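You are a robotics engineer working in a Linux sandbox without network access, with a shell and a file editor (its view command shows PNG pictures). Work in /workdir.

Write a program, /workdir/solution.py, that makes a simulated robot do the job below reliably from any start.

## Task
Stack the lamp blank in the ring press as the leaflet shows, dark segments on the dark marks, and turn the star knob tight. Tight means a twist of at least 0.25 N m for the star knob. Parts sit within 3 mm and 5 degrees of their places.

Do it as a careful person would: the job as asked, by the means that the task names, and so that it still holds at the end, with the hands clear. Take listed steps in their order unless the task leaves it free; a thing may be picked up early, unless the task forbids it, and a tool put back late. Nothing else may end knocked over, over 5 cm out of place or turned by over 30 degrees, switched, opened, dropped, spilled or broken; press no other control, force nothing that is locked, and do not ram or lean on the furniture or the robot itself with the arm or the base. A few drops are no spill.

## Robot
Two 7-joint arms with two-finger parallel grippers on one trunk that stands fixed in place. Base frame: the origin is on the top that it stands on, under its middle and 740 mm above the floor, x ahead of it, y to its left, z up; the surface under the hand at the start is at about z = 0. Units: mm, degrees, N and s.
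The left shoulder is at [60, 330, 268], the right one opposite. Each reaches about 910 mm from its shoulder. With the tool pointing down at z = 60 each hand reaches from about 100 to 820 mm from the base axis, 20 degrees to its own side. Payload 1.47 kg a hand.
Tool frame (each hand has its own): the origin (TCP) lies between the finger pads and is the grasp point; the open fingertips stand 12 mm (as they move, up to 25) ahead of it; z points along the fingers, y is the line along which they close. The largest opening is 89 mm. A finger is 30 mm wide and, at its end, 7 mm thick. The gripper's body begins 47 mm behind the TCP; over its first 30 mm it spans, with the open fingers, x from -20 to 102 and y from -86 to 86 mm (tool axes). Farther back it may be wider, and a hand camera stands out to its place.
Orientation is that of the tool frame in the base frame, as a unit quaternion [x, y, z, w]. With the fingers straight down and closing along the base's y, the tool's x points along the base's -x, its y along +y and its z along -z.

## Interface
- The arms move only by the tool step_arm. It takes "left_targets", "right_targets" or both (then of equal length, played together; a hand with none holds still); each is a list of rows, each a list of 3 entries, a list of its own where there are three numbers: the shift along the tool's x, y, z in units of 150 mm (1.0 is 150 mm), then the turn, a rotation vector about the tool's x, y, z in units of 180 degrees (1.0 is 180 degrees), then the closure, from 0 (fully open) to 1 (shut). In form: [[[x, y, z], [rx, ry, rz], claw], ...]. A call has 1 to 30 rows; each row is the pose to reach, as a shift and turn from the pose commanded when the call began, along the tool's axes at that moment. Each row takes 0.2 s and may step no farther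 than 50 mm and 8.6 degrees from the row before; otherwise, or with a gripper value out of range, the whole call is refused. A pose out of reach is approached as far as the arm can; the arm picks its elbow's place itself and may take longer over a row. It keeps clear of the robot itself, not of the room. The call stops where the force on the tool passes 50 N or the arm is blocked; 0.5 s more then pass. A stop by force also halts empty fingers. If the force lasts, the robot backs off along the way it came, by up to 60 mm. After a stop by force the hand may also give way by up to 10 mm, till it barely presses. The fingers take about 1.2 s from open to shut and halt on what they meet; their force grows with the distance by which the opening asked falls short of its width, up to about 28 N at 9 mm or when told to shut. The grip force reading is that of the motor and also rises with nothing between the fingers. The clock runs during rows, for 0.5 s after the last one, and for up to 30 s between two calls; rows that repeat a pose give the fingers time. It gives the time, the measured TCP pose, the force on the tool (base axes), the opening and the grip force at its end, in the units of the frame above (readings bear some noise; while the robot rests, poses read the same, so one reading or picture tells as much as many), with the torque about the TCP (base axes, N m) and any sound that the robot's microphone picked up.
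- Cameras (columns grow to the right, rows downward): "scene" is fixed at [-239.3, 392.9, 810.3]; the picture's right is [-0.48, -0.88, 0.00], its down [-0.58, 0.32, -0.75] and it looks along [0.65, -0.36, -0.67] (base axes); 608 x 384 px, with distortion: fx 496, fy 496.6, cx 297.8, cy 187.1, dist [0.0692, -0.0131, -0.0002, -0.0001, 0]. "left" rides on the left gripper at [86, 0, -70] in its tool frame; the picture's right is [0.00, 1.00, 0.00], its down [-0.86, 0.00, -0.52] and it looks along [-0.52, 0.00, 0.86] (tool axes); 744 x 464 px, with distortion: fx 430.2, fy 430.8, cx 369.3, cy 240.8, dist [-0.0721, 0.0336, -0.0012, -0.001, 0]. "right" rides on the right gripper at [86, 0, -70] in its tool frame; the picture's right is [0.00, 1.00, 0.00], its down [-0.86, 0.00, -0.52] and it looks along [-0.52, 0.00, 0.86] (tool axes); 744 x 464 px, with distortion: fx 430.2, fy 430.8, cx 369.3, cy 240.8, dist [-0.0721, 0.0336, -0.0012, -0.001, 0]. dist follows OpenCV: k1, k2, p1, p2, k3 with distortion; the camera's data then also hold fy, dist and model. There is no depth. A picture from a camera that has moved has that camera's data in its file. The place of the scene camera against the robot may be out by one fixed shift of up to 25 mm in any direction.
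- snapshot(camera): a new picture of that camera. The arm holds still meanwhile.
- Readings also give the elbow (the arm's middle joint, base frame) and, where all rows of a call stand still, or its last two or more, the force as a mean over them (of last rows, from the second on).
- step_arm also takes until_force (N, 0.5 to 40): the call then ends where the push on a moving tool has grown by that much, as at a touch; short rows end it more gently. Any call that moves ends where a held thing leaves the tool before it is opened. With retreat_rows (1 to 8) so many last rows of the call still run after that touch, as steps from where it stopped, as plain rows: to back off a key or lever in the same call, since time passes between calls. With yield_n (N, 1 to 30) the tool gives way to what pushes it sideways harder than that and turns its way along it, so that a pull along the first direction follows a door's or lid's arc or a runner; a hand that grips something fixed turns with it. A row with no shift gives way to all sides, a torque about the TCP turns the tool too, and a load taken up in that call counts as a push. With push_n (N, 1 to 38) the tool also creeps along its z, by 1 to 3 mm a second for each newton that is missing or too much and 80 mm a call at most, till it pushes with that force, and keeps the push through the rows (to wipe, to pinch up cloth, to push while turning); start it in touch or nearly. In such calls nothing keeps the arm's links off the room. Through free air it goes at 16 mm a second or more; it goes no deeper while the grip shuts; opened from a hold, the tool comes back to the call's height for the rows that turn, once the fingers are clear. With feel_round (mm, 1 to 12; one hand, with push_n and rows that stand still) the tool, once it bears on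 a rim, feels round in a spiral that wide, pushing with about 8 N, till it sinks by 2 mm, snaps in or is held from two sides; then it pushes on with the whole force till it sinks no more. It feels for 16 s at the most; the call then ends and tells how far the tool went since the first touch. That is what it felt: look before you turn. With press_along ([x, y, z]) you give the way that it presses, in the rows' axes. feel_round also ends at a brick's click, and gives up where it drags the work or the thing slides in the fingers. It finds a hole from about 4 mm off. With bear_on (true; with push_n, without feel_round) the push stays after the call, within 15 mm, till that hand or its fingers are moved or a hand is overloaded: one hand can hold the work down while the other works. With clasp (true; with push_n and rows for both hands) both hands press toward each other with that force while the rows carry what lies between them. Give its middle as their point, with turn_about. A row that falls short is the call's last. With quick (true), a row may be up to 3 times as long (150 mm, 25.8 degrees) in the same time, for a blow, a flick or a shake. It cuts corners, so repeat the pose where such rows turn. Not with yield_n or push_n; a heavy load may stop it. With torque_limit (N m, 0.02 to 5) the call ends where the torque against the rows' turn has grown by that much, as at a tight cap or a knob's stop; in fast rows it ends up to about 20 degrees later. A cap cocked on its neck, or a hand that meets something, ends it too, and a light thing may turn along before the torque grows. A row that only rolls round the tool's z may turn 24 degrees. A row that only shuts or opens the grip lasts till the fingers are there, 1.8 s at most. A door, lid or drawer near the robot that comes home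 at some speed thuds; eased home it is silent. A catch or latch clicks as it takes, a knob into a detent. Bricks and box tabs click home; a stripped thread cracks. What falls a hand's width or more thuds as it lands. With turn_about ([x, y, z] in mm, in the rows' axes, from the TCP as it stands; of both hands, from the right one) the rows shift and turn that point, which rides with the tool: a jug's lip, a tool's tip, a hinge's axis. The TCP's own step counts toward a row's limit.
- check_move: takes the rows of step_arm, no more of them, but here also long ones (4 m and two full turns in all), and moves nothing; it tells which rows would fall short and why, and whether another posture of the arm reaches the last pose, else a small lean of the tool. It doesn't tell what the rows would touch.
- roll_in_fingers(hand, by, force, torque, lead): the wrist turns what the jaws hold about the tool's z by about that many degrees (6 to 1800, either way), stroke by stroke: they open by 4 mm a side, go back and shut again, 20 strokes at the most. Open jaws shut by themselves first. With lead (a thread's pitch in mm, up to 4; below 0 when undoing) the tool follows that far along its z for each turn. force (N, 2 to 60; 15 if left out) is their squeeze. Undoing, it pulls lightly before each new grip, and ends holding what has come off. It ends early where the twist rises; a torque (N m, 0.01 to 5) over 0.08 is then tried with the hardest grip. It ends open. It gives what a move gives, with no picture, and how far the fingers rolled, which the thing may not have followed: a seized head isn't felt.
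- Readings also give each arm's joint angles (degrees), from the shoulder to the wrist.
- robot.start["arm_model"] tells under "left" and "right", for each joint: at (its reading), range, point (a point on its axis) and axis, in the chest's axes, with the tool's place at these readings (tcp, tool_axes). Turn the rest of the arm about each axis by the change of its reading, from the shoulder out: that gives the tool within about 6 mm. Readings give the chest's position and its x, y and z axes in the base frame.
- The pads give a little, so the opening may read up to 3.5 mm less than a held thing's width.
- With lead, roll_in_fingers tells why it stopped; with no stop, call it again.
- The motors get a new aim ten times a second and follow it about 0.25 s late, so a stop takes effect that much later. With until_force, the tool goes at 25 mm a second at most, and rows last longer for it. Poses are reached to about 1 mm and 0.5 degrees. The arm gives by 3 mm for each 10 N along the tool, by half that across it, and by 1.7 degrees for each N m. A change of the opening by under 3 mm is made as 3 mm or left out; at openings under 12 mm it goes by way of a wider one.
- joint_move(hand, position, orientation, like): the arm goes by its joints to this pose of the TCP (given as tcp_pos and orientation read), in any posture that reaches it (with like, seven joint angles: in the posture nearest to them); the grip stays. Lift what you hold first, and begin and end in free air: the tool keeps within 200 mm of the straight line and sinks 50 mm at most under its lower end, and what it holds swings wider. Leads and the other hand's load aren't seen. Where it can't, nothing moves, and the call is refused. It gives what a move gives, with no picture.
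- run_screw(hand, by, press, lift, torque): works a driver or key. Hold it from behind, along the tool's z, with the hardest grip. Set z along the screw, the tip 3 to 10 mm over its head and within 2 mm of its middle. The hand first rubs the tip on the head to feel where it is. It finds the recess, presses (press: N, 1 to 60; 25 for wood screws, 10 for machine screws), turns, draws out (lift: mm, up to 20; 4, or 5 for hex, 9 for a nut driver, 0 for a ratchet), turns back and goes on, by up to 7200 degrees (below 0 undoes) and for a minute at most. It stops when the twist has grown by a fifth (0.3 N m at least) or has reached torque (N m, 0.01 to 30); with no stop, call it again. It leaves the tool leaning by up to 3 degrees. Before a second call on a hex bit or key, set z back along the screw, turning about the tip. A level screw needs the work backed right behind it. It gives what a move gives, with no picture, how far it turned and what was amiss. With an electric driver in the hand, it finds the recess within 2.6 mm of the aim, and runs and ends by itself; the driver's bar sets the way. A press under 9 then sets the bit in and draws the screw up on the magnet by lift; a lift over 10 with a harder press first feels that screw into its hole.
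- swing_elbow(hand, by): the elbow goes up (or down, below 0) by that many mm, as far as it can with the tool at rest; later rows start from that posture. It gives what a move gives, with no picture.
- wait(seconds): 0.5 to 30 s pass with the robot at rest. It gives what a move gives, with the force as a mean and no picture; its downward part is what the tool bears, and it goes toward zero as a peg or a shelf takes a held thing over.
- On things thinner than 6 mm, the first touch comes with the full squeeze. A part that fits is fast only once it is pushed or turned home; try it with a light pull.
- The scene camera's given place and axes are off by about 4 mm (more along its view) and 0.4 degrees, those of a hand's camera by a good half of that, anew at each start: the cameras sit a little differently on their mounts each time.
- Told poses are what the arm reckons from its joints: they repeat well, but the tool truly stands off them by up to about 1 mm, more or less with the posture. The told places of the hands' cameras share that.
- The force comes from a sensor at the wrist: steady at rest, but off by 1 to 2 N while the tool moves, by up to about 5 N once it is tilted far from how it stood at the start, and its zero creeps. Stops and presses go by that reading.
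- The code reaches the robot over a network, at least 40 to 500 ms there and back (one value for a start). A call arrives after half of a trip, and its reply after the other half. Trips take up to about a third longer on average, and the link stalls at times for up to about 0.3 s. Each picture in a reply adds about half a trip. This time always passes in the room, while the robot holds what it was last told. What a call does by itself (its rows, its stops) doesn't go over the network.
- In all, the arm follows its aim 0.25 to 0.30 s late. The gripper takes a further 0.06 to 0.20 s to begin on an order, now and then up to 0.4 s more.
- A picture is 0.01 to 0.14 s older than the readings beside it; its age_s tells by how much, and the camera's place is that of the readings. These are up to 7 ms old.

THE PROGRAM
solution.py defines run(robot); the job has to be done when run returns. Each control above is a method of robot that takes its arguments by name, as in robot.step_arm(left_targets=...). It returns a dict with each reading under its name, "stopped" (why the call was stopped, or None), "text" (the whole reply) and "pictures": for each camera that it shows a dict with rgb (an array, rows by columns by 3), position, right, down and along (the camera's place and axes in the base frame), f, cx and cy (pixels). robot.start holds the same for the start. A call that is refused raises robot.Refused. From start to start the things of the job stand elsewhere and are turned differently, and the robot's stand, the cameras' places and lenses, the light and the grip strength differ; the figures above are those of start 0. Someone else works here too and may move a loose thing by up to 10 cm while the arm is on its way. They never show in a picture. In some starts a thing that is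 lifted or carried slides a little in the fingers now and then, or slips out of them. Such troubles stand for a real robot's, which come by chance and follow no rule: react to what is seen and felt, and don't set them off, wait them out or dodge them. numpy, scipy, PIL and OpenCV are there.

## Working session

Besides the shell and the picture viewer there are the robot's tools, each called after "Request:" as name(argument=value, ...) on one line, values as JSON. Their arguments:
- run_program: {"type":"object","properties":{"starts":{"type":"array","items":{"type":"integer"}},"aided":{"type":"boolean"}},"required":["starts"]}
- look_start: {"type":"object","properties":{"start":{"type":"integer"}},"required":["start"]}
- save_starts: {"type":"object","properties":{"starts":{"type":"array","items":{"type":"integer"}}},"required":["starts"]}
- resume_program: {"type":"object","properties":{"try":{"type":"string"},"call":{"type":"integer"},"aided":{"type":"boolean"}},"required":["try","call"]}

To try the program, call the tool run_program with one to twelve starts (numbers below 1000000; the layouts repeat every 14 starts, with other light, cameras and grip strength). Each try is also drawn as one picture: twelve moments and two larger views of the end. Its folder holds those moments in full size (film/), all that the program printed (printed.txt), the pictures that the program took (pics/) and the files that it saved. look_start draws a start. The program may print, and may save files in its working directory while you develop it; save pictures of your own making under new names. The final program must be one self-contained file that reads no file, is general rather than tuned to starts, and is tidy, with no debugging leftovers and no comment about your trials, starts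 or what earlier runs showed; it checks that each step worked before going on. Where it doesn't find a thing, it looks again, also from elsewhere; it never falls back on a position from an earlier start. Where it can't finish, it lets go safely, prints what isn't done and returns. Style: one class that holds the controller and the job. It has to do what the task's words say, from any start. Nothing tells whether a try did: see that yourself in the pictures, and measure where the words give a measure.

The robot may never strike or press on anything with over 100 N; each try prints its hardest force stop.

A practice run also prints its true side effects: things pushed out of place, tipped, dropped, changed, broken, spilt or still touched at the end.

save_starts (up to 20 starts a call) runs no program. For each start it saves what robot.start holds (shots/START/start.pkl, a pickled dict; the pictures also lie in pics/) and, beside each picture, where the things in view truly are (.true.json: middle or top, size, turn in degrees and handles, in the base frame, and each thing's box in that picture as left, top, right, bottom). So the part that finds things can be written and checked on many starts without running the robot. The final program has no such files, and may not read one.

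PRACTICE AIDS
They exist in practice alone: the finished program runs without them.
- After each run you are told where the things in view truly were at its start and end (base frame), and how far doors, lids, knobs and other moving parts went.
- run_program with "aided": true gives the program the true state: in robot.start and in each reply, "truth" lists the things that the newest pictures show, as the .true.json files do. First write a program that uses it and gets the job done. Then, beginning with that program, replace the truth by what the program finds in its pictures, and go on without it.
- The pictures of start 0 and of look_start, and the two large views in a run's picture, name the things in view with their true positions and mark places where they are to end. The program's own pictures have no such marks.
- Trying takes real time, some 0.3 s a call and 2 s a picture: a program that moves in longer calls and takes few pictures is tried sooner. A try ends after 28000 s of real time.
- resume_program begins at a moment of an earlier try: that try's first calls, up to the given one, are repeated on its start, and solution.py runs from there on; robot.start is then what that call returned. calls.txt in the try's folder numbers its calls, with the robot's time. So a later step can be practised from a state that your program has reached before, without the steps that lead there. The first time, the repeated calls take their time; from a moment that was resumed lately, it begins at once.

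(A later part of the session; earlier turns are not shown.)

```bash
cd /workdir && cat src/d_find.py
```

```text
# ---------------------------------------------------------------- finding things

def paper_image(view):
    """Rises from the table, the floor and the walls to the leaflet's paper; its print is mostly closed over."""
    bright, warm = tones(cv2.blur(view.rgb, (3, 3)))
    paper = np.log(bright + 0.1) + 3 * np.minimum(warm, 0.12 - warm)
    return cv2.GaussianBlur(cv2.morphologyEx(paper, cv2.MORPH_CLOSE, np.ones((9, 9), np.uint8)), (0, 0), 3)


def card_edges(panels, spacing):
    """The outlines of the leaflet's face and, for two panels, of its foot, less the fold between them."""
    edges = []
    for panel in card_solids(np.eye(4))[:panels]:
        rows = edges_of(oblong(*panel.half[:2]), 0, spacing, (0, 0.3, 0.9))
        edges.append(carry_edges(panel.frame, rows[(rows[:, 4] < 0.5) | (panels == 1)]))
    return np.vstack(edges)


def find_card(views, masks):
    """The leaflet's pose, standing on its foot or pitched like a tent; None if it isn't seen."""
    images = [paper_image(view) for view in views]
    masks = [cv2.erode(mask, np.ones((15, 15), np.uint8)) for mask in masks]
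    step, rim, half, origin, slopes, guesses = 8.0, 46, 776.0, flat_pose(250, 0), {}, []
    for pitch, panels in ((0.0, 1), (258.0, 2)):
        rest, edges = pose(axes=turn(1, pitch)), card_edges(panels, 30)
        rest = raised(rest, 7 - carry(rest, edges[:, :3])[:, 2].min())
        points = carry(rest, edges[:, :3])
        inward = np.where(np.abs(edges[:, 4:5]) > 0.5, (1, 0, 0), (0, 1, 0)) * np.sign(points.mean(0) - points)
        for z in set(points[:, 2].round()):
            grid, total, count = level_grid(origin, half + rim * step, step, z), 0, 0
            for view, image, mask in zip(views, images, masks):
                pixels = project(view, grid)
                slope, seen = np.array(np.gradient(sample(image,
                                                          pixels))[::-1]), sample(mask, pixels).astype(np.float32)
                total, count = total + seen * slope / (np.hypot(*slope) + 0.05), count + seen
            slopes[z] = total / (count + 0.5)
        size, scores = round(2 * half / step) + 1, []
        for yaw in range(0, 360, 3):
            total = np.zeros((size, size), np.float32)
            for (x, y, z), (dx, dy, _) in zip(points @ turn(2, yaw).T, (inward @ turn(2, yaw).T).astype(np.float32)):
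                row, column = round(y / step) + rim, round(x / step) + rim
                slope = slopes[z.round()][:, row:row + size, column:column + size]
                total += dx * slope[0] + dy * slope[1]
            _, score, _, (column, row) = cv2.minMaxLoc(total / len(points))
            scores.append((score, origin @ flat_pose(column * step - half, row * step - half, yaw) @ rest))
        guesses += sorted(scores, key=lambda item: -item[0])[:3]
    fits = [(score, *refit_card(views, masks, guess, (12, 9, 6, 4, 3, 2, 2))) for score, guess in guesses]
    _, frame, share, count = max(fits, key=lambda fit: fit[0] * fit[2] * fit[3] / (fit[3] + 40))
    return frame if share > 0.5 and count > 50 else None


def refit_card(views, masks, frame, reaches):
    """Moves the leaflet onto its edges; only where it stands on its foot is it taken to lie flat."""
    if tilt_of(frame) < 3:
        return fit_edges(views, masks, card_edges(1, 8), frame, ON_TABLE, reaches)
    return fit_edges(views, masks, card_edges(2, 8), frame, (8, 8, 8, 1, 2, 4), reaches)


def find_table(views, masks, press):
    """For each of the press's four sides, how far off the table ends and whether a wall may stand there."""
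    images, step, sides = [tones(view.rgb)[1] for view in views], 3.0, []
    distances = np.arange(150, 1100, step)
    for k in range(4):
        x, y = np.meshgrid(distances, np.arange(-600, 601, 6.0))
        warm, count = mosaic(views, images, masks, carry(press @ flat_pose(0, 0, 90 * k), np.stack([x, y, 0 * x], -1)))
        usable = (count[:, :-6] > 0) & (count[:, 6:] > 0) & (np.abs(warm[:, :-6]) < 0.05)
        rises = (usable & (warm[:, 6:] - warm[:, :-6] > 0.05)).sum(0)
        edges = np.flatnonzero((rises > 0.55 * usable.sum(0)) & (rises >= 10))
        if len(edges):
            index = int(np.mean(edges[edges < edges[0] + 8])) + 3
            band = np.s_[usable[:, index - 3], index + 5:index + 50]
            beyond = warm[band][count[band] > 0]
            sides.append((distances[index], len(beyond) < 400 or np.percentile(beyond, 35) > 0.15))
        else:
            sides.append((distances[np.flatnonzero(usable.sum(0) >= 20).max(initial=0) + 6], True))
    return sides


def side_solids(press, sides):
    """Thick slabs beyond the table's edges: the walls, and where there is none, room for low furniture."""
    return [solid(press @ flat_pose(0, 0, 90 * k) @ pose((distance + (502 if wall else 600), 0, 0)),
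                  (500, 3000, 3000 if wall else 100)) for k, (distance, wall) in enumerate(sides)]


def inside_table(press, sides, points):
    """How far inside the table's edges points lie."""
    local = carry(inverse(press), points)
    return np.min([distance - local @ turn(2, 90 * k)[:, 0] for k, (distance, _) in enumerate(sides)], 0)


def wood_image(view):
    """1 where a view shows wood, 0 where it shows the grey table."""
    bright, warm = tones(view.rgb)
    return ramp(warm + 0.08 * ramp(bright, 1.3, 1.7), 0.07, 0.15)


def stencil(view, kind, frame, step, half):
    """A part's silhouette as a view shows it on the level of its top, on a square grid round the part."""
    out, top, eye = np.zeros((2 * half + 1,) * 2, np.uint8), frame[2, 3] + KINDS[kind].height, view.frame[:3, 3]
    for outline, bottom, upper in prisms(kind):
        rims = [carry(frame, at_height(outline, z)) for z in (bottom, upper)]
        rims = [(eye + (rim - eye) * (top - eye[2]) / (rim[:, 2:] - eye[2]) - frame[:3, 3])[:, :2] for rim in rims]
        for share in np.linspace(0, 1, 5):
            corners = (rims[0] * share + rims[1] * (1 - share)) / step + half
            cv2.fillPoly(out, [np.round(corners * 16).astype(np.int32)], 1, shift=4)
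    return out


def match_part(view, image, mask, kind, near, slack):
    """The best place of a part's silhouette in a view's part image, within slack of a flat pose."""
    size = norm(prisms(kind)[0][0]).max() + 38
    step = size / 45
    centre = flat_pose(*near[:2, 3], z=near[2, 3])
    points = level_grid(centre, size + slack, step, near[2, 3] + KINDS[kind].height)
    pixels = project(view, points)
    patch = (sample(image, pixels) - 0.5) * sample(mask, pixels)
    best = (-1, near)
    for yaw in range(0, 360, 15) if 'segment' in kind else (0,):
        inside = stencil(view, kind, centre @ flat_pose(0, 0, yaw), step, 45)
        around = cv2.dilate(inside, cv2.getStructuringElement(cv2.MORPH_ELLIPSE, (9, 9))) - inside
        rim = inside - cv2.erode(inside, np.ones((7, 7), np.uint8))
        pattern = (inside / inside.sum() + rim / rim.sum()) / 2 - around / around.sum()
        _, score, _, (column, row) = cv2.minMaxLoc(cv2.matchTemplate(patch, pattern.astype(np.float32), cv2.TM_CCORR))
        if score > best[0]:
            best = (score, flat_pose(*points[row + 45, column + 45, :2], yaw, near[2, 3]))
    return best


def top_colour(views, masks, kind, frame):
    """The middle colour of a part's top, or None where no view shows it."""
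    outline, _, top = prisms(kind)[0 if kind == 'shoulder disc' else -1]
    points = carry(frame, np.vstack([at_height(outline * share, top) for share in (0.55, 0.7, 0.8)]))
    colours = np.vstack([sample(view.rgb, project(view, points))[sample(mask, project(view, points)) > 0]
                         for view, mask in zip(views, masks)])
    return np.median(colours, 0) if len(colours) >= len(points) / 2 else None


def hues(rgb):
    """Brightness, yellowness and the redness that goes beyond it."""
    red, green, blue = np.moveaxis(rgb, -1, 0)
    yellowness = (green - blue) / (green + blue + 0.08)
    return np.stack([rgb.mean(-1), yellowness, (red - green) / (red + green + 0.08) - 0.6 * yellowness], -1)


def colour_miss(kind, rgb):
    """How far colours lie outside those of a kind of part."""
    found = hues(rgb)
    return np.abs(found - found.clip(*np.transpose(KINDS[kind].colour))) @ (0.1, 1, 1)


def colour_fits(kind, colour):
    return colour is not None and colour_miss(kind, colour) == 0


def footprint(view, z, step):
    """A grid on the level z over what a view shows, as far as that is near enough to be of use."""
    height, width = view.clear.shape
    rim = on_level(view, [(x, y) for x in (0, width / 2, width) for y in (0, height)], z)[:, :2]
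    rim = np.clip(rim, view.frame[:2, 3] - 750, view.frame[:2, 3] + 750)
    return level_grid(flat_pose(*(rim.min(0) + rim.max(0)) / 2), np.ptp(rim, axis=0).max() / 2, step, z)


def ring_mean(image, inner, outer, step):
    line = np.arange(-int(outer / step), int(outer / step) + 1) * step
    radius = np.hypot(*np.meshgrid(line, line))
    ring = ((radius >= inner) & (radius <= outer)).astype(np.float32)
    return cv2.filter2D(image, -1, ring / ring.sum())


def spot_guesses(view, mask, kind, z=0.0):
    """Places of the washer by its dark hole, or of the knob by the orange dot on black."""
    step, points = 2.0, footprint(view, z + KINDS[kind].height, 2.0)
    pixels = project(view, points)
    bright, warm = tones(sample(view.rgb, pixels))
    seen = ring_mean(sample(mask, pixels).astype(np.float32), 0, 12, step) > 0.9
    if kind == 'washer':
        face = ring_mean(bright, 8, 14, step)
        uneven = np.sqrt(np.abs(ring_mean(bright ** 2, 8, 14, step) - face ** 2))
        score = (face - ring_mean(bright, 0, 3, step) - 2 * uneven) / (face
                                                                       + 0.1) * (ring_mean(warm, 8, 14, step) < 0.16)
    else:
        score = 1.5 * (ring_mean(warm, 0, 5, step) - ring_mean(warm, 10, 17,
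                                                               step)) * (ring_mean(bright, 10, 17, step) < 1.2)
    score = (score * seen).astype(np.float32)
    peaks = np.argwhere((score > 0.17) & (score == cv2.dilate(score, np.ones((15, 15), np.uint8))))
    peaks = sorted(peaks, key=lambda peak: -score[tuple(peak)])[:4]
    return [[(kind, flat_pose(*points[tuple(peak)][:2], yaw, z))
             for yaw in ((0,) if kind == 'washer' else (0, 15, 30, 45))]
            for peak in peaks]


def blob_guesses(view, image, mask, kinds):
    """For each patch of wood in a view, the kinds whose colour and silhouette it has, with their places."""
    patches = cv2.morphologyEx((image > 0.5).astype(np.uint8) * mask, cv2.MORPH_OPEN, np.ones((5, 5), np.uint8))
    guesses = []
    for outline in cv2.findContours(patches, cv2.RETR_EXTERNAL, cv2.CHAIN_APPROX_SIMPLE)[0]:
        rim = on_level(view, outline[:, 0], 15)[:, :2].astype(np.float32)
        centre, radius = cv2.minEnclosingCircle(rim)
        if cv2.contourArea(rim) < 600 or radius > 220:
            continue
        matches = []
        for kind in kinds:
            size = norm(prisms(kind)[0][0]).max()
            if radius > 0.7 * size:
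                score, frame = match_part(view, image, mask, kind, flat_pose(*centre), abs(radius - size) + 12)
                if score > 0.45 and colour_fits(kind, top_colour([view], [mask], kind, frame)):
                    matches.append((score, kind, frame))
        guesses.append([(kind, frame) for score, kind, frame in matches if score > max(matches)[0] - 0.15])
    return guesses


def confirm(views, masks, guesses, known=None):
    """The best of some guesses at one thing once they are fitted to all views, or None if none holds.
    Where the thing is known to lie, its colour doesn't count."""
    fits = []
    for kind, frame in guesses:
        near = min(norm(view.frame[:3, 3] - frame[:3, 3]) for view in views) < 280
        frame, share, count = fit_edges(views, masks, part_edges(kind), frame,
                                        reaches=(11, 8) * int(near) + (5, 4, 3, 2, 2))
        expected = known is not None and apart(frame, known) < 6
        if share > 0.5 and count > 25 and (expected or colour_fits(kind, top_colour(views, masks, kind, frame))):
            fits.append(Record(kind=kind, frame=frame, share=share, count=count))
    return max(fits, key=lambda fit: fit.share, default=None)


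def find_parts(views, masks):
    """All parts that lie flat on the table in the unmasked regions of the views."""
    parts, masks = [], [mask.copy() for mask in masks]
    for view, mask in zip(views, masks):
        image, known = wood_image(view), -1
        while known < len(parts):
            known = len(parts)
            for guesses in (blob_guesses(view, image, mask, WOODEN) + spot_guesses(view, mask, 'washer')
                            + spot_guesses(view, mask, 'star knob')):
                part = confirm(views, masks, guesses)
                if part and all(apart(part.frame, other.frame) > 28 for other in parts):
                    parts.append(part)
                    blank_part(views, masks, part.kind, part.frame)
    return parts


def blank_part(views, masks, kind, frame, rim=2):
    for view, mask in zip(views, masks):
        for outline, bottom, top in prisms(kind):
            blank_out(view, mask, carry(frame, np.vstack([at_height(outline, bottom), at_height(outline, top)])), rim)


def share_shown(view, mask, kind, frame):
    """How much of a part's top lies in a view's mask."""
    outline, _, top = prisms(kind)[0 if kind == 'shoulder disc' else -1]
    points = np.vstack([at_height(outline * share, top) for share in (0.4, 0.7, 1.0)])
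    return (sample(mask, project(view, carry(frame, points))) > 0).mean()


def find_again(view, mask, part):
    """A known part near the place where it was last seen, or None."""
    guesses = [(part.kind, part.frame)]
    if part.kind in WOODEN:
        guesses.append((part.kind, match_part(view, wood_image(view), mask, part.kind, part.frame, 16)[1]))
    else:
        guesses += [guess for group in spot_guesses(view, mask, part.kind) for guess in group
                    if apart(guess[1], part.frame) < 20]
    return confirm([view], [mask], guesses, part.frame)


def lies_at(view, mask, kind, seat):
    """Whether a view shows a part's top edges where they are when it lies in a seat."""
    outline, _, top = prisms(kind)[-1]
    frame, share, count = fit_edges([view], [mask], edges_of(outline, top, 2.5), seat, (3, 3, 0.3, 1e-3, 1e-3, 4),
                                    (6, 4, 3, 2, 2), faint=True)
    return share > 0.62 and count > 30 and apart(frame, seat) < 3


def ridge_images(view):
    """For eight directions in a view, where the colour steps sharply across that direction, even in shadow."""
    logs, ridges = np.log(view.rgb + 0.05), []
    slope_x, slope_y = cv2.Sobel(logs, -1, 1, 0) / 8, cv2.Sobel(logs, -1, 0, 1) / 8
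    across, down = np.meshgrid(np.arange(-6, 7), np.arange(-6, 7))
    for x, y in circle(1, 16)[:8]:
        line = np.exp(-((across * x + down * y) / 0.7) ** 2 - ((across * y - down * x) / 4) ** 2)
        step = norm(cv2.filter2D(float(x) * slope_x + float(y) * slope_y, -1, line / line.sum()))
        ridges.append(ramp(step / (cv2.GaussianBlur(step, (0, 0), 2.5) + 0.006), 0.7, 1.35))
    return np.array(ridges)


def ridge_scores(view, ridges, edges, frames):
    """For each of some poses of a shape, how much of its edges lies on ridges that run the same way."""
    pixels = project(view, np.einsum('fij,nj->fni', frames[:, :3, :3], edges[:, :3]) + frames[:, None, :3, 3])
    middle = frames[len(frames) // 2]
    along = project(view, carry(middle, edges[:, :3] + edges[:, 3:6])) - project(view, carry(middle, edges[:, :3]))
    direction = np.round(np.arctan2(-along[:, 0], along[:, 1]) / (np.pi / 8)).astype(int) % 8
    return sum(sample(ridges[k], pixels[:, direction == k]).sum(1) for k in set(direction)) / len(edges)


def fit_hold(view, kind, in_tool):
    """A held part's pose in tool axes, or None; between the pads it can only have slid and swivelled."""
    outline, _, top = prisms(kind)[-1]
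    if kind == 'star knob':  # Its top is chamfered, and its brass nut stands out a little.
        edges = [edges_of(0.965 * outline, top, 2.5), edges_of(circle(7.2, 16), top + 0.8, 2)]
    else:
        edges = [edges_of(outline, top, 2.5)]
        edges += [edges_of(circle(HOLE_RADIUS, 16), z, 3) for z in (0, top) if 'segment' not in kind]
    centre = carry(in_tool, (0, 0, top / 2))
    sight = centre - CAMERA_PLACE
    pivot = pose(centre, turn(1, np.degrees(np.arctan2(sight[0], sight[2]))))
    edges, ridges = carry_edges(inverse(pivot) @ in_tool, np.vstack(edges)), ridge_images(view)
    changes = np.stack(np.meshgrid(np.arange(-12, 12.1, 0.4), np.arange(-8, 18.1, 1), np.arange(-24, 24.1, 3)),
                       -1).reshape(-1, 3)
    frames = np.tile(np.eye(4), (len(changes), 1, 1))
    frames[:, :3, :3], frames[:, 0, 3], frames[:, 2, 3] = turn(1, changes[:, 2]), changes[:, 0], changes[:, 1]
    frames = view.tool @ pivot @ frames
    wide = [cv2.dilate(ridge, np.ones((3, 3), np.uint8)) for ridge in ridges]
    scores = ridge_scores(view, wide, edges, frames) - 0.03 * norm(changes / (3, 6, 8))
    fits = []
    for spread in [HELD_FAST] + [HELD_LOOSELY] * 5:
        index = np.argmin(norm(changes)) if spread is HELD_FAST else np.argmax(scores)
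        frame = fit_edges([view], [np.ones_like(view.clear)], edges, frames[index], spread, (4, 3, 2, 2), faint=True)[0]
        change = inverse(view.tool @ pivot) @ frame
        doubt = 0.03 * norm([change[0, 3] / 3, change[2, 3] / 6, tilt_of(change) / 8]) + 0.16 * (spread is HELD_LOOSELY)
        change[2, 3] *= spread is HELD_LOOSELY
        fits.append((ridge_scores(view, ridges, edges, frame[None])[0] - doubt,
                     pivot @ change @ inverse(pivot) @ in_tool))
        if spread is HELD_LOOSELY:
            scores[norm((changes - changes[index]) / (1, 2.5, 7)) < 1] = -1
    score, frame = max(fits, key=lambda fit: fit[0])
    return frame if score > 0.3 else None


def table_mask(view, mask, press, sides):
    """Limits a mask to the table."""
    height, width = mask.shape
    columns, rows = np.meshgrid(np.arange(2, width, 4), np.arange(2, height, 4))
    points = on_level(view, np.stack([columns, rows], -1), 0)
    inside = (inside_table(press, sides, points) > 12) & (norm(points - view.frame[:3, 3]) < 1000)
    return mask * cv2.resize(inside.reshape(rows.shape).astype(np.uint8), (width, height),
                             interpolation=cv2.INTER_NEAREST)


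# ---------------------------------------------------------------- finding a part that may lie any way, on anything

def face_edges(kind, spacing):
    """A part's outer edges twice over: with the normal of one of the two faces that meet there, then with the other's."""
    shape, height, pairs = prisms(kind), KINDS[kind].height, []
    widest = max((outline for outline, _, _ in shape), key=np.ptp)
    rims = [(outline, z, up) for outline, bottom, top in shape for z, up in ((bottom, -1), (top, 1))
            if outline is widest or z in (0, height)]
    for outline, z, up in rims:
        pairs += [(row[:6], row[6:9], (0, 0, up)) for row in edges_of(outline, z, spacing)]
    if 'segment' in kind:
        walls = edges_of(widest, 0, 100)[:, 6:9]
        pairs += [((*corner, z, 0, 0, 1), walls[k - 1], walls[k])
                  for k, corner in enumerate(widest) for z in np.arange(3, height - 2, spacing)]
    else:
        pairs += [(row[:6], (0, 0, up), (0, 0, up)) for z, up in ((0, -1), (height, 1))
                  for row in edges_of(circle(7 if kind == 'star knob' and z else HOLE_RADIUS, 12), z, spacing)]
    return np.array([[(*line, *normals[k], 0, 0, 0, 1) for line, *normals in pairs] for k in range(2)])


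def expected_faces(view, blocks):
    """How a view would show some prisms: with a number for each wall and each top, and 0 for the table."""
    faces = np.zeros(view.clear.shape, np.uint8)
    layers = [(z, 2 * k + 1 + (z == top), outline) for k, (outline, bottom, top) in enumerate(blocks)
              for z in np.linspace(bottom, top, int(top - bottom) // 2 + 2)]
    for z, number, outline in sorted(layers, key=lambda layer: layer[:2]):
        pixels = project(view, at_height(outline, z))
        if np.abs(pixels).max() < 3000:
            cv2.fillPoly(faces, [pixels.round().astype(np.int32)], int(number))
    return faces


def relief(blocks, centre, half):
    """The height of some prisms for each mm of a square, a little drawn in at their walls."""
    heights = np.zeros((2 * half,) * 2, np.float32)
    for outline, _, top in sorted(blocks, key=lambda block: block[2]):
        cv2.fillPoly(heights, [(outline - centre[:2] + half).round().astype(np.int32)], top)
    return cv2.erode(heights, np.ones((7, 7), np.uint8))


def stray_clues(view, mask, kind, blocks):
    """An image of the edges that no known thing accounts for, as vectors at twice their angle; of where edges count;
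    and of the colour: 1 where it is the part's, 0 where it is also the one expected there, -1 where it is neither."""
    faces, smooth = expected_faces(view, blocks), cv2.GaussianBlur(view.rgb, (0, 0), 1.2)
    counts = mask * (cv2.morphologyEx(faces, cv2.MORPH_GRADIENT, np.ones((5, 5), np.uint8)) == 0)
    colours = hues(smooth)
    colours[..., 0] = np.log(colours[..., 0] + 0.05)
    slopes = (cv2.Sobel(colours, -1, 1, 0) + 1j * cv2.Sobel(colours, -1, 0, 1)) * (1, 3, 3) / 8
    doubled = -(slopes ** 2).sum(-1)
    step = np.sqrt(np.abs(doubled))
    doubled *= counts * ramp(step, 0.015, 0.05) * ramp(step / (cv2.GaussianBlur(step, (0, 0), 3) + 1e-3), 0.9,
                                                       1.4) / (step ** 2 + 1e-9)
    usual = np.zeros((256, 3))
    for number in np.unique(faces[counts > 0]):
        usual[number] = np.median(colours[(faces == number) & (counts > 0)], 0)
    expected = np.exp(-norm((colours - usual[faces]) * (4 * (kind not in WOODEN), 20, 25)) ** 2)
    suits = np.exp(-colour_miss(kind, smooth) / 0.015)
    return np.dstack([doubled.real, doubled.imag, counts,
                      (suits * (2 - expected) - 1) * (counts > 0)]).astype(np.float32)


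def softened(clues, blur):
    """Clues spread over some pixels, with their edges as strong as before."""
    clues = cv2.GaussianBlur(clues, (0, 0), blur)
    clues[..., :2] /= np.maximum(norm(clues[..., :2]), 1 / np.hypot(blur, 1))[..., None]
    return clues


def stray_scores(views, clues, edges, frames):
    """How well each of some poses of a part suits the clues: by its edges, and by the colour in and round it.
    Edges that all run one way, as the wood's grain does, count for little; so does a view that hardly shows the part."""
    axes, places = frames[:, :3, :3].swapaxes(1, 2), frames[:, None, :3, 3]
    points, along, total, shown = edges[0, :, :3] @ axes + places, edges[0, :, 3:6] @ axes, 0, 0
    for view, image in zip(views, clues):
        sight = (axes @ (view.frame[:3, 3] - places).swapaxes(1, 2))[..., 0]
        faces = sum(sight @ normals.T > 0.08 * norm(sight)[:, None] for normals in edges[..., 6:9])
        weight, pixels = np.choose(faces, (0, 1, 0.6)), project(view, points)
        weight /= weight.sum(1, keepdims=True)
        doubled = ((project(view, points + along) - pixels) @ (1, 1j)) ** 2
        doubled /= np.abs(doubled) + 1e-6
        there, spokes = sample(image, pixels), pixels - pixels.mean(1, keepdims=True)
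        found = weight * (there[..., 0] * doubled.real + there[..., 1] * doubled.imag)
        inside, outside = (sample(image[..., 3], pixels + share * spokes) for share in (-0.25, 0.22))
        total += 0.7 * (found.sum(1) - np.abs((found * doubled).sum(1)) ** 2 / (np.abs(found).sum(1) + 0.1))
        total += 0.4 * (inside.mean(1) - (outside.clip(0) * (faces == 1)).sum(1) / ((faces == 1).sum(1) + 1))
        shown += 0.4 + 0.6 * (weight * there[..., 2]).sum(1)
    return total / shown


def find_stray(views, masks, kind, blocks, centre, random):
    """The pose of a part that rests any way on the table or on some known prisms near a place, and its score.
    Many guesses are bettered by random steps, ever fewer and on ever sharper clues."""
    half, all_edges = 330, face_edges(kind, 6)
    edges = all_edges[:, ::all_edges.shape[1] // 75 + 1]
    middle = edges[0, :, :3].mean(0)
    heights, sharp = relief(blocks, centre, half), [stray_clues(view, mask, kind, blocks)
                                                    for view, mask in zip(views, masks)]

    def ground(points):
        return sample(heights, points[..., :2] - centre[:2] + half)

    def settled(places, axes, play):
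        frames = np.tile(np.eye(4), (len(axes), 1, 1))
        frames[:, :3, :3], frames[:, :3, 3] = axes, places - axes @ middle
        points = edges[0, :, :3] @ axes.swapaxes(1, 2) + frames[:, None, :3, 3]
        gaps = (points[..., 2] - ground(points)).min(1)
        frames[:, 2, 3] -= gaps - gaps.clip(-play, play)
        return frames

    def scored(frames):
        return np.concatenate([stray_scores(views, clues, edges, some)
                               for some in np.array_split(frames, len(frames) // 1000 + 1)])

    clues, grid = [softened(image, 5) for image in sharp], level_grid(flat_pose(*centre[:2]), half - 60, 4, 0)
    grid[..., 2] = ground(grid) + middle[2]
    odds = np.mean([sample(cv2.GaussianBlur(norm(image[..., :2]), (0, 0), 14) * (1.15 + image[..., 3]),
                           project(view, grid))
                    for view, image in zip(views, clues)], 0).ravel().astype(float) ** 4 + 1e-12
    count, faces = 30000, -ConvexHull(edges[0, :, :3]).equations[:, :3]
    ups = np.where(random.random((count, 1)) < 0.2, (0, 0, 1), random.choice(faces, count))
    ups = ups + random.normal(size=(count, 3)) * random.choice([0, 0.3], (count, 1))
    axes = (turn(2, random.uniform(0, 360, count)) @ turn(1, -np.degrees(np.arccos(ups[:, 2] / norm(ups))))
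            @ turn(2, -np.degrees(np.arctan2(ups[:, 1], ups[:, 0]))))
    frames = settled(random.choice(grid.reshape(-1, 3), count, p=odds / odds.sum()), axes, 0)
    for blur, kept, rounds in ((5, 300, 5), (3, 100, 8), (1.5, 25, 16)):
        frames = frames[np.argsort(-scored(frames))[:kept]]
        clues = [softened(image, blur) for image in sharp]
        for _ in range(rounds):
            steps = random.normal(size=(12, kept, 6)) * (0.8, 0.8, 0.8, 2.5, 2.5,
                                                         2.5) * blur * np.linspace(0, 1, 12)[:, None, None]
            turns = Rotation.from_rotvec(steps[..., 3:].reshape(-1, 3),
                                         degrees=True).as_matrix().reshape(12, kept, 3, 3)
            places = frames[:, :3, :3] @ middle + frames[:, :3, 3] + steps[..., :3]
            tried = settled(places.reshape(-1, 3), (turns @ frames[:, :3, :3]).reshape(-1, 3, 3), 2)
            frames = tried[scored(tried).reshape(12, kept).argmax(0) * kept + np.arange(kept)]
    scores = scored(frames)
    best = fit_edges(views, [image[..., 2] for image in sharp], np.vstack(face_edges(kind, 3)), frames[scores.argmax()],
                     (1, 1, 1, 2, 2, 2), (2, 2), faint=True)[0]
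    lowest = carry(best, all_edges[0, :, :3])[:, 2].min()
    return raised(best, -lowest * (lowest < 3)), scores.max()
```

```bash
cd /workdir && cat src/e_plan.py
```

```text
# ---------------------------------------------------------------- keeping clear

HOVER = 62.0
JOINT_WEIGHT = np.array([1.0, 1.2, 0.8, 0.8, 0.45, 0.5, 0.25])
# Between its ends a path keeps off the joints' stops, and the upper arm doesn't lean far back.
VIA_RANGE = np.array([(-163, -55, -163, 9, -163, -83, -163), (163, 106, 163, 169, 163, 166, 163)])
TABLE = solid(pose((0, 0, -500)), (3000, 3000, 500))
CEILING = solid(pose((0, 0, 1350)), (3000, 3000, 500))


def hand_balls(opening):
    """Balls that cover a gripper and its camera, as rows of centre (tool axes) and radius."""
    side = np.array([(0, 24, -126, 42), (3, 27, -75, 42), (0, opening / 2 + 28, -52, 26),
                     (0, opening / 2 + 10, -20, 23),
                     (0, opening / 2 + 5, fingertip(opening) - 12, 20)])
    return np.vstack([side, side * (1, -1, 1, 1), [(-32, 0, -100, 42), (89, 0, -83, 27), (56, 0, -110, 29)]])


def load_balls(bodies):
    """Balls that cover held solids, which are given in tool axes."""
    rows = []
    for body in bodies:
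        half = body.half + (body.radius, body.radius, 0)
        counts = np.ceil(half / 22).astype(int)
        cells = (np.indices(counts).reshape(3, -1).T * 2 + 1 - counts) * half / counts
        cells = cells[gap_to(solid(np.eye(4), body.half, body.radius), cells) < 2]
        rows.append(np.c_[carry(body.frame, cells), np.full(len(cells), 0.8 * norm(half / counts))])
    return np.vstack(rows + [np.zeros((0, 4))])


def hand_points(opening):
    """Points that cover the surface of a gripper and its camera, in tool axes."""
    points = []
    for low, high in finger_boxes(opening) + BODY_BOXES:
        lines = [np.linspace(a, b, int((b - a) / 9) + 2) for a, b in zip(low, high)]
        grid = np.stack(np.meshgrid(*lines), -1).reshape(-1, 3)
        points.append(grid[((grid == low) | (grid == high)).any(1)])
    return np.vstack(points)


def part_points(kind):
    return np.vstack([edges_of(outline, z, 6)[:, :3] for outline, bottom, top in prisms(kind) for z in (bottom, top)]
                     + [at_height(outline, top) for outline, _, top in prisms(kind)])


def all_balls(hand, joints, carried):
    """Centres and radii of the balls of an arm and of those that it carries."""
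    origins, axes = link_frames(hand, joints)
    centres = origins[..., None, 6, :] + np.einsum('...ij,nj->...ni', axes[..., 6, :, :], carried[:, :3])
    return np.concatenate([arm_balls(hand, joints), centres], -2), np.r_[ARM_BALLS[:, 4], carried[:, 3]]


def steadiness(hand, joints):
    """Positive for the postures that joint_move keeps to: with the hand high up, it lifts an elbow that droops."""
    elbow, wrist, tcp = (link_frames(hand, joints)[0][:, 2::2] - SHOULDER[hand]).swapaxes(0, 1)
    along = wrist / norm(wrist)[:, None]
    centre = along * (elbow * along).sum(1)[:, None]
    highest = centre[:, 2] + norm(elbow - centre) * norm(along[:, :2])
    return elbow[:, 2:] - np.minimum(highest - 50, tcp[:, 2] + 60)[:, None]


def make_gauge(hand, keep_off, carried, other=None):
    """A function that tells, for sets of joint angles, by how much each ball is farther than need be from each
    obstacle. keep_off lists (solid, distance); other holds the balls of the other arm."""
    links = np.r_[BALL_LINK, np.full(len(carried), 6)]
    moving = np.arange(len(links)) > 3
    one, two = np.nonzero((links[:, None] < 2) & (links > 3) | (links[:, None] == 3) & (links == 6))

    def gauge(joints):
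        joints = np.atleast_2d(joints)
        centres, radii = all_balls(hand, joints, carried)
        slack = [steadiness(hand, joints), norm(centres[:, one] - centres[:, two]) - radii[one] - radii[two] - 8]
        centres, radii = centres[:, moving], radii[moving]
        slack += [gap_to(body, centres) - radii - distance for body, distance in keep_off]
        if other is not None:
            slack.append((norm(centres[:, :, None] - other[0][3:]) - other[1][3:]).min(2) - radii - 28)
        return np.concatenate(slack, 1)
    return gauge


def joint_distance(one, other):
    return norm((np.asarray(one) - other) * JOINT_WEIGHT)


def nearness(one, other):
    """1 for the same posture, falling to 0 for quite different ones."""
    return np.exp(-(joint_distance(one, other) / 28) ** 2)


def strain(joints):
    """A cost for joints near their stops, for an arm near full stretch and for one wound far round its pedestal."""
    room = np.minimum(joints - JOINT_RANGE[:, 0], JOINT_RANGE[:, 1] - joints)
    cost = (np.maximum(32 - room, 0) ** 2).sum(-1) / 12 + np.maximum(50 - joints[..., 3], 0) ** 2 / 10
    return cost + np.maximum(np.abs(joints[..., 0] + joints[..., 2]) - 150, 0) ** 2 / 100


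def find_path(gauge, start, goals, random, rounds=500, trail=()):
    """Joint angles that lead by straight steps from start to one of the goals, or None.

    What is too near an obstacle at either end may stay that near, but come no nearer. Where no way is found soon,
    the search may pass a little nearer, and goes back along the trail of postures by which the arm came to start.
    """
    floor = np.minimum(0, np.minimum(gauge(start)[0], gauge(goals).min(0)) - 1.5)

    def free_part(a, b):
        line = np.linspace(a, b, int(joint_distance(a, b) / 1.5) + 2)[1:]
        blocked = np.flatnonzero((gauge(line) < floor).any(1))
        return line if len(blocked) == 0 else line[:max(blocked[0] - 1, 0)], len(blocked) == 0

    def grow(tree, target):
        near = tree[int(np.argmin(joint_distance([path[-1] for path in tree], target)))]
        line, whole = free_part(near[-1], target)
        if len(line):
            tree.append(near + [line[-1]])
        return len(line) > 0, whole

    def targets():
        origins = [start]
        for k in range(rounds):
            if k == 160:
                origins += trail
                floor[:] -= 4
                yield from ((0, posture) for posture in trail[::-1])
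            origin, goal = origins[random.integers(len(origins))], goals[random.integers(len(goals))]
            spread = random.normal(size=7) * min(8 + 0.25 * (k % 280), 70) / JOINT_WEIGHT ** 0.5
            yield k % 2, np.clip(origin + (goal - origin) * random.random() + spread, *VIA_RANGE)

    for goal in goals:
        if free_part(start, goal)[1]:
            return [start, goal]
    trees = [[[start]], [[goal] for goal in goals]]
    for side, target in targets():
        if grow(trees[side], target)[0] and grow(trees[1 - side], trees[side][-1][-1])[1]:
            path = trees[0][-1] + trees[1][-1][-2::-1]
            break
    else:
        return None
    for _ in range(40):
        if len(path) > 2:
            i, j = sorted(random.choice(len(path) - 1, 2, replace=False))
            a, b = (path[n] + (path[n + 1] - path[n]) * random.random() for n in (i, j))
            if free_part(a, b)[1]:
                path = path[:i + 1] + [a, b] + path[j + 1:]
    short = [0]
    while short[-1] < len(path) - 1:
        short.append(next(j for j in range(len(path) - 1, short[-1], -1)
                          if j == short[-1] + 1 or free_part(path[short[-1]], path[j])[1]))
    return [path[n] for n in short]


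def lowered(hand, joints, in_tool, z):
    """The nearest posture in which a load hangs level with its foot at z, over the same place; else the same one."""
    load = tool_pose(hand, joints) @ in_tool
    tipping = np.cross(load[:3, 2], (0, 0, 1))
    tool = pose((*load[:2, 3], z), Rotation.from_rotvec(tipping).as_matrix() @ load[:3, :3]) @ inverse(in_tool)
    near = np.vstack([postures(hand, tool, joints[6] + np.arange(-30, 31, 2.0), 12), np.full(7, 1e3)])
    distances = joint_distance(near, joints)
    return near[distances.argmin()] if distances.min() < 70 else joints


def low_path(hand, gauge, path, in_tool):
    """Bends a path so that its load stays level and low, as far as that leaves the path free."""
    points = [path[0]]
    for start, end in zip(path, path[1:]):
        length = norm(np.diff(link_frames(hand, np.linspace(start, end, 20))[0][:, 6], axis=0)).sum()
        points += list(np.linspace(start, end, int(max(length / 130, joint_distance(start, end) / 45)) + 2)[1:])
    first, last = (tool_pose(hand, joints) @ in_tool for joints in (path[0], path[-1]))
    floor = np.minimum(0, gauge(np.array(points)).min(0) - 3)
    for k in list(range(1, len(points) - 1)) * 2:
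        load = tool_pose(hand, points[k]) @ in_tool
        z = max([HOVER + 8] + [end[2, 3] + 40 - apart(load, end) for end in (first, last) if end[2, 3] > 2 * HOVER])
        for height in z + np.array([0, 30, 70, 120]):
            joints = lowered(hand, points[k], in_tool, height) if height < load[2, 3] + 10 else points[k]
            if (gauge(np.linspace(joints, [points[k - 1], points[k + 1]], 12).reshape(-1, 7)) >= floor).all():
                points[k] = joints
                break
    return points


def hand_gap(tools, points, bodies):
    """The least distance of tool points from solids, on the straight way through some tool poses."""
    cloud = [carry(tools[0], points)]
    for start, end in zip(tools, tools[1:]):
        count = int(norm(end[:3, 3] - start[:3, 3]) / 14) + 1
        cloud += list(np.linspace(carry(start, points), carry(end, points), count + 1)[1:])
    cloud = np.vstack(cloud)
    middle = (cloud.min(0) + cloud.max(0)) / 2
    extent = norm(cloud - middle).max()
    return min([gap_to(body, cloud).min() for body in bodies if gap_to(body, middle) < extent + 20], default=20.0)


# ---------------------------------------------------------------- places to look from

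def viewing_pose(target, yaw, lean, distance):
    """A tool pose in which the hand's camera looks at a point from a distance."""
    axes = tool_axes(yaw, lean)
    return pose(target - axes @ (distance * CAMERA_AXIS + CAMERA_PLACE), axes)


def sureness(eye, places):
    """The chance that a part in plain view at each of some places is found."""
    return 0.97 - 0.8 * ramp(norm(places - eye), 400, 900)


def in_sight(tool, places, bodies):
    """For each of some places, the chance that a part there is found from a tool pose, with solids in the way."""
    eye = carry(tool, CAMERA_PLACE)
    x, y, z = ((places - eye) @ tool[:3, :3] @ turn(1, -31.3)).T
    inside = np.flatnonzero((np.abs(y) < 0.75 * z) & (x < 0.45 * z) & (x > -0.3 * z))
    sights = np.linspace(places[inside], eye, 12)[1:]
    free = np.min([gap_to(body, sights).min(0) for body in bodies], 0) > 12
    return np.isin(np.arange(len(places)), inside[free]) * sureness(eye, places)


# ---------------------------------------------------------------- grips

def make_grip(kind, centre, across, width, lean, depth, short=False):
    """A grip that closes along the direction across, with the pads' lowest corner that deep under the part's top.
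    Its tool pose is in the part's frame. The middle of what the pads cover lies at centre; in a short grip only their
    front reaches it. Its doubt is a cost for all that makes it less sure. Where the hand can't lean that far on the
    table, the part is put down on an edge, in the pose rest, and falls flat from there."""
    axes, usual = tool_axes(across - 90, lean), min(KINDS[kind].height - 1.8, 15.5)
    x, back = np.meshgrid(np.linspace(-15, 15, 31), np.arange(41.0))
    pad = np.c_[x.ravel(), 0 * x.ravel(), fingertip(width) - back.ravel()] @ axes.T
    lowest = pad[pad[:, 2].argmin()]
    covered = pad[np.abs(pad[:, 2] - lowest[2] - depth + 12) < 12]
    middle = lowest - 3 * turn(2, across - 90)[:, 0] if short else (covered.min(0) + covered.max(0)) / 2
    doubt = 1.5 * abs(lean - 36) * (kind != 'star knob' or lean != 0) + 40 * (width > KINDS[kind].width) + 30 * short
    rest = pose(axes=tool_axes(across - 90, np.clip(lean, -25, 63)) @ axes.T)
    doubt += 9 * max(usual - depth, 0) + 2 * max(tilt_of(rest) - 27, 0)
    corners = np.vstack([at_height(outline, bottom) for outline, bottom, _ in prisms(kind)])
    return Record(tool=pose((*(centre - middle[:2]), KINDS[kind].height - depth - lowest[2]), axes), width=width,
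                  lean=lean, doubt=doubt, rest=raised(rest, -carry(rest, corners)[:, 2].min()))


def face_grip(kind, lean, later, height):
    """A grip on the flat faces of a segment that stands on its broad side, with the pads down to a height.
    If the hand later leans the other way, it puts the segment on an end, from where the usual grips lay it flat."""
    standing, width = pose((-13, 0, 15), turn(1, 90)), KINDS[kind].height
    tool = inverse(standing) @ make_grip(kind, np.zeros(2), 0, width, lean, width - height).tool
    rest = pose(axes=tool_axes(-90, later) @ tool_axes(-90, lean).T) @ standing
    return Record(tool=tool, width=width, lean=lean, doubt=140 + 4 * height + 200 * (later == lean),
                  rest=raised(rest, -carry(rest, part_points(kind))[:, 2].min()))


def fitting_grips(kind):
    """The grips with which a part can be put in the press; the hand leans so that it passes the rod."""
    size, middle = KINDS[kind], np.zeros(2)
    if 'segment' in kind:
        return [make_grip(kind, np.array([0, side * aside]), 90 + 90 * side, size.width, lean, depth)
                for side in (-1, 1)
                for lean, depth, aside in ((36, 15.5, 0), (45, 15.5, 0), (55, 8, 13))]
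    if kind == 'star knob':
        return [make_grip(kind, middle, 30, size.width, 0, 16)]
    return [make_grip(kind, middle, 0, size.width, lean, min(size.height - 1.8, 17)) for lean in (41, 50)]


def fetching_grips(kind):
    """All grips that can move a part about the table, the surest first."""
    size = KINDS[kind]
    holds = [(np.zeros(2), across, size.width) for across in ((30, 0) if kind == 'star knob' else (0,))]
    if 'segment' in kind:
        holds = [(np.array(centre), across + half_turn, width) for half_turn in (0, 180) for centre, across, width in
                 (((0, 0), 0, 30), ((4, 4.6), 67.5, 57.4), ((4, -4.6), 112.5, 57.4), ((13, 0), 90, 62))]
    depths = {min(size.height - 1.8, depth) for depth in (17 if kind == 'shoulder disc' else 20, 13, 7)}
    grips = [make_grip(kind, *hold, lean, depth, short) for hold in holds
             for lean in (-25, 0, 20, 38, 48, 56, 63, 77, 89)
             for depth in depths for short in (False, True)[:1 + (30 < lean < 70 and depth > 7)]]
    if 'segment' in kind:
        grips += [face_grip(kind, *leans, height) for height in (3, PLATE_TOP + 3)
                  for leans in ((-22, 62), (62, -22), (0, 0), (28, 28), (52, 52))]
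    if kind == 'star knob':  # These take it on its rim or upside down.
        grips += [make_grip(kind, *hold, lean, depth) for hold in holds
                  for lean, depth in ((-48, 20), (-89, 20), (150, 51.5))]
    return sorted(grips, key=lambda grip: grip.doubt)


def card_grips():
    """The grips that take the leaflet's face by a side edge, abreast of its centre of weight."""
    face = card_solids(np.eye(4))[0].frame
    return [Record(tool=face @ pose((CARD_FACE / 2 - 75, end * (CARD_WIDTH / 2 - 13), 0),
                                    turn(2, -end * lean) @ turn(0, 90 * end) @ turn(2, roll)), width=2.5, rest=TENT)
            for end, lean, roll in product((1, -1), (-15, 10, 28, 45), (0, 180))]


def card_way(tool):
    """The tool poses by which a hand comes along its fingers to a grip on the leaflet and lifts it."""
    return [tool @ pose((0, 0, -70)), tool, raised(tool, HOVER)]


def symmetries(kind, step=20):
    """Turns about its own axis that leave a part looking the same."""
    return (0,) if 'segment' in kind else range(0, 360, 60) if kind == 'star knob' else range(0, 360, step)


def like_poses(part, step=20):
    """The poses that a part can be taken to have; for one that stands on edge, either face may count as its top."""
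    flipped = part.frame @ pose((0, 0, KINDS[part.kind].height), turn(0, 180))
    frames = [part.frame] + [flipped] * bool(len(prisms(part.kind)) == 1 and tilt_of(flipped) < 130)
    return [frame @ flat_pose(0, 0, yaw) for frame in frames for yaw in symmetries(part.kind, step)]


def load_of(hand, kind, grip):
    """A thing as a hand holds it with a grip; its frame is in tool axes."""
    return Record(hand=hand, kind=kind, frame=inverse(grip.tool), width=grip.width, rest=grip.rest)


def footing(load):
    """The frame, in tool axes, that lies flat on the table when a load is put down."""
    return load.frame @ inverse(load.rest)


def way_off(tool, slant):
    """The shift that lifts a hand off a part along the pads: straight up, or with a slant also back along the fingers."""
    away = np.array([*(slant * -tool[:2, 2]), 1])
    away -= (away @ tool[:3, 1]) * tool[:3, 1]
    return away * HOVER / max(away[2], 0.6)
```

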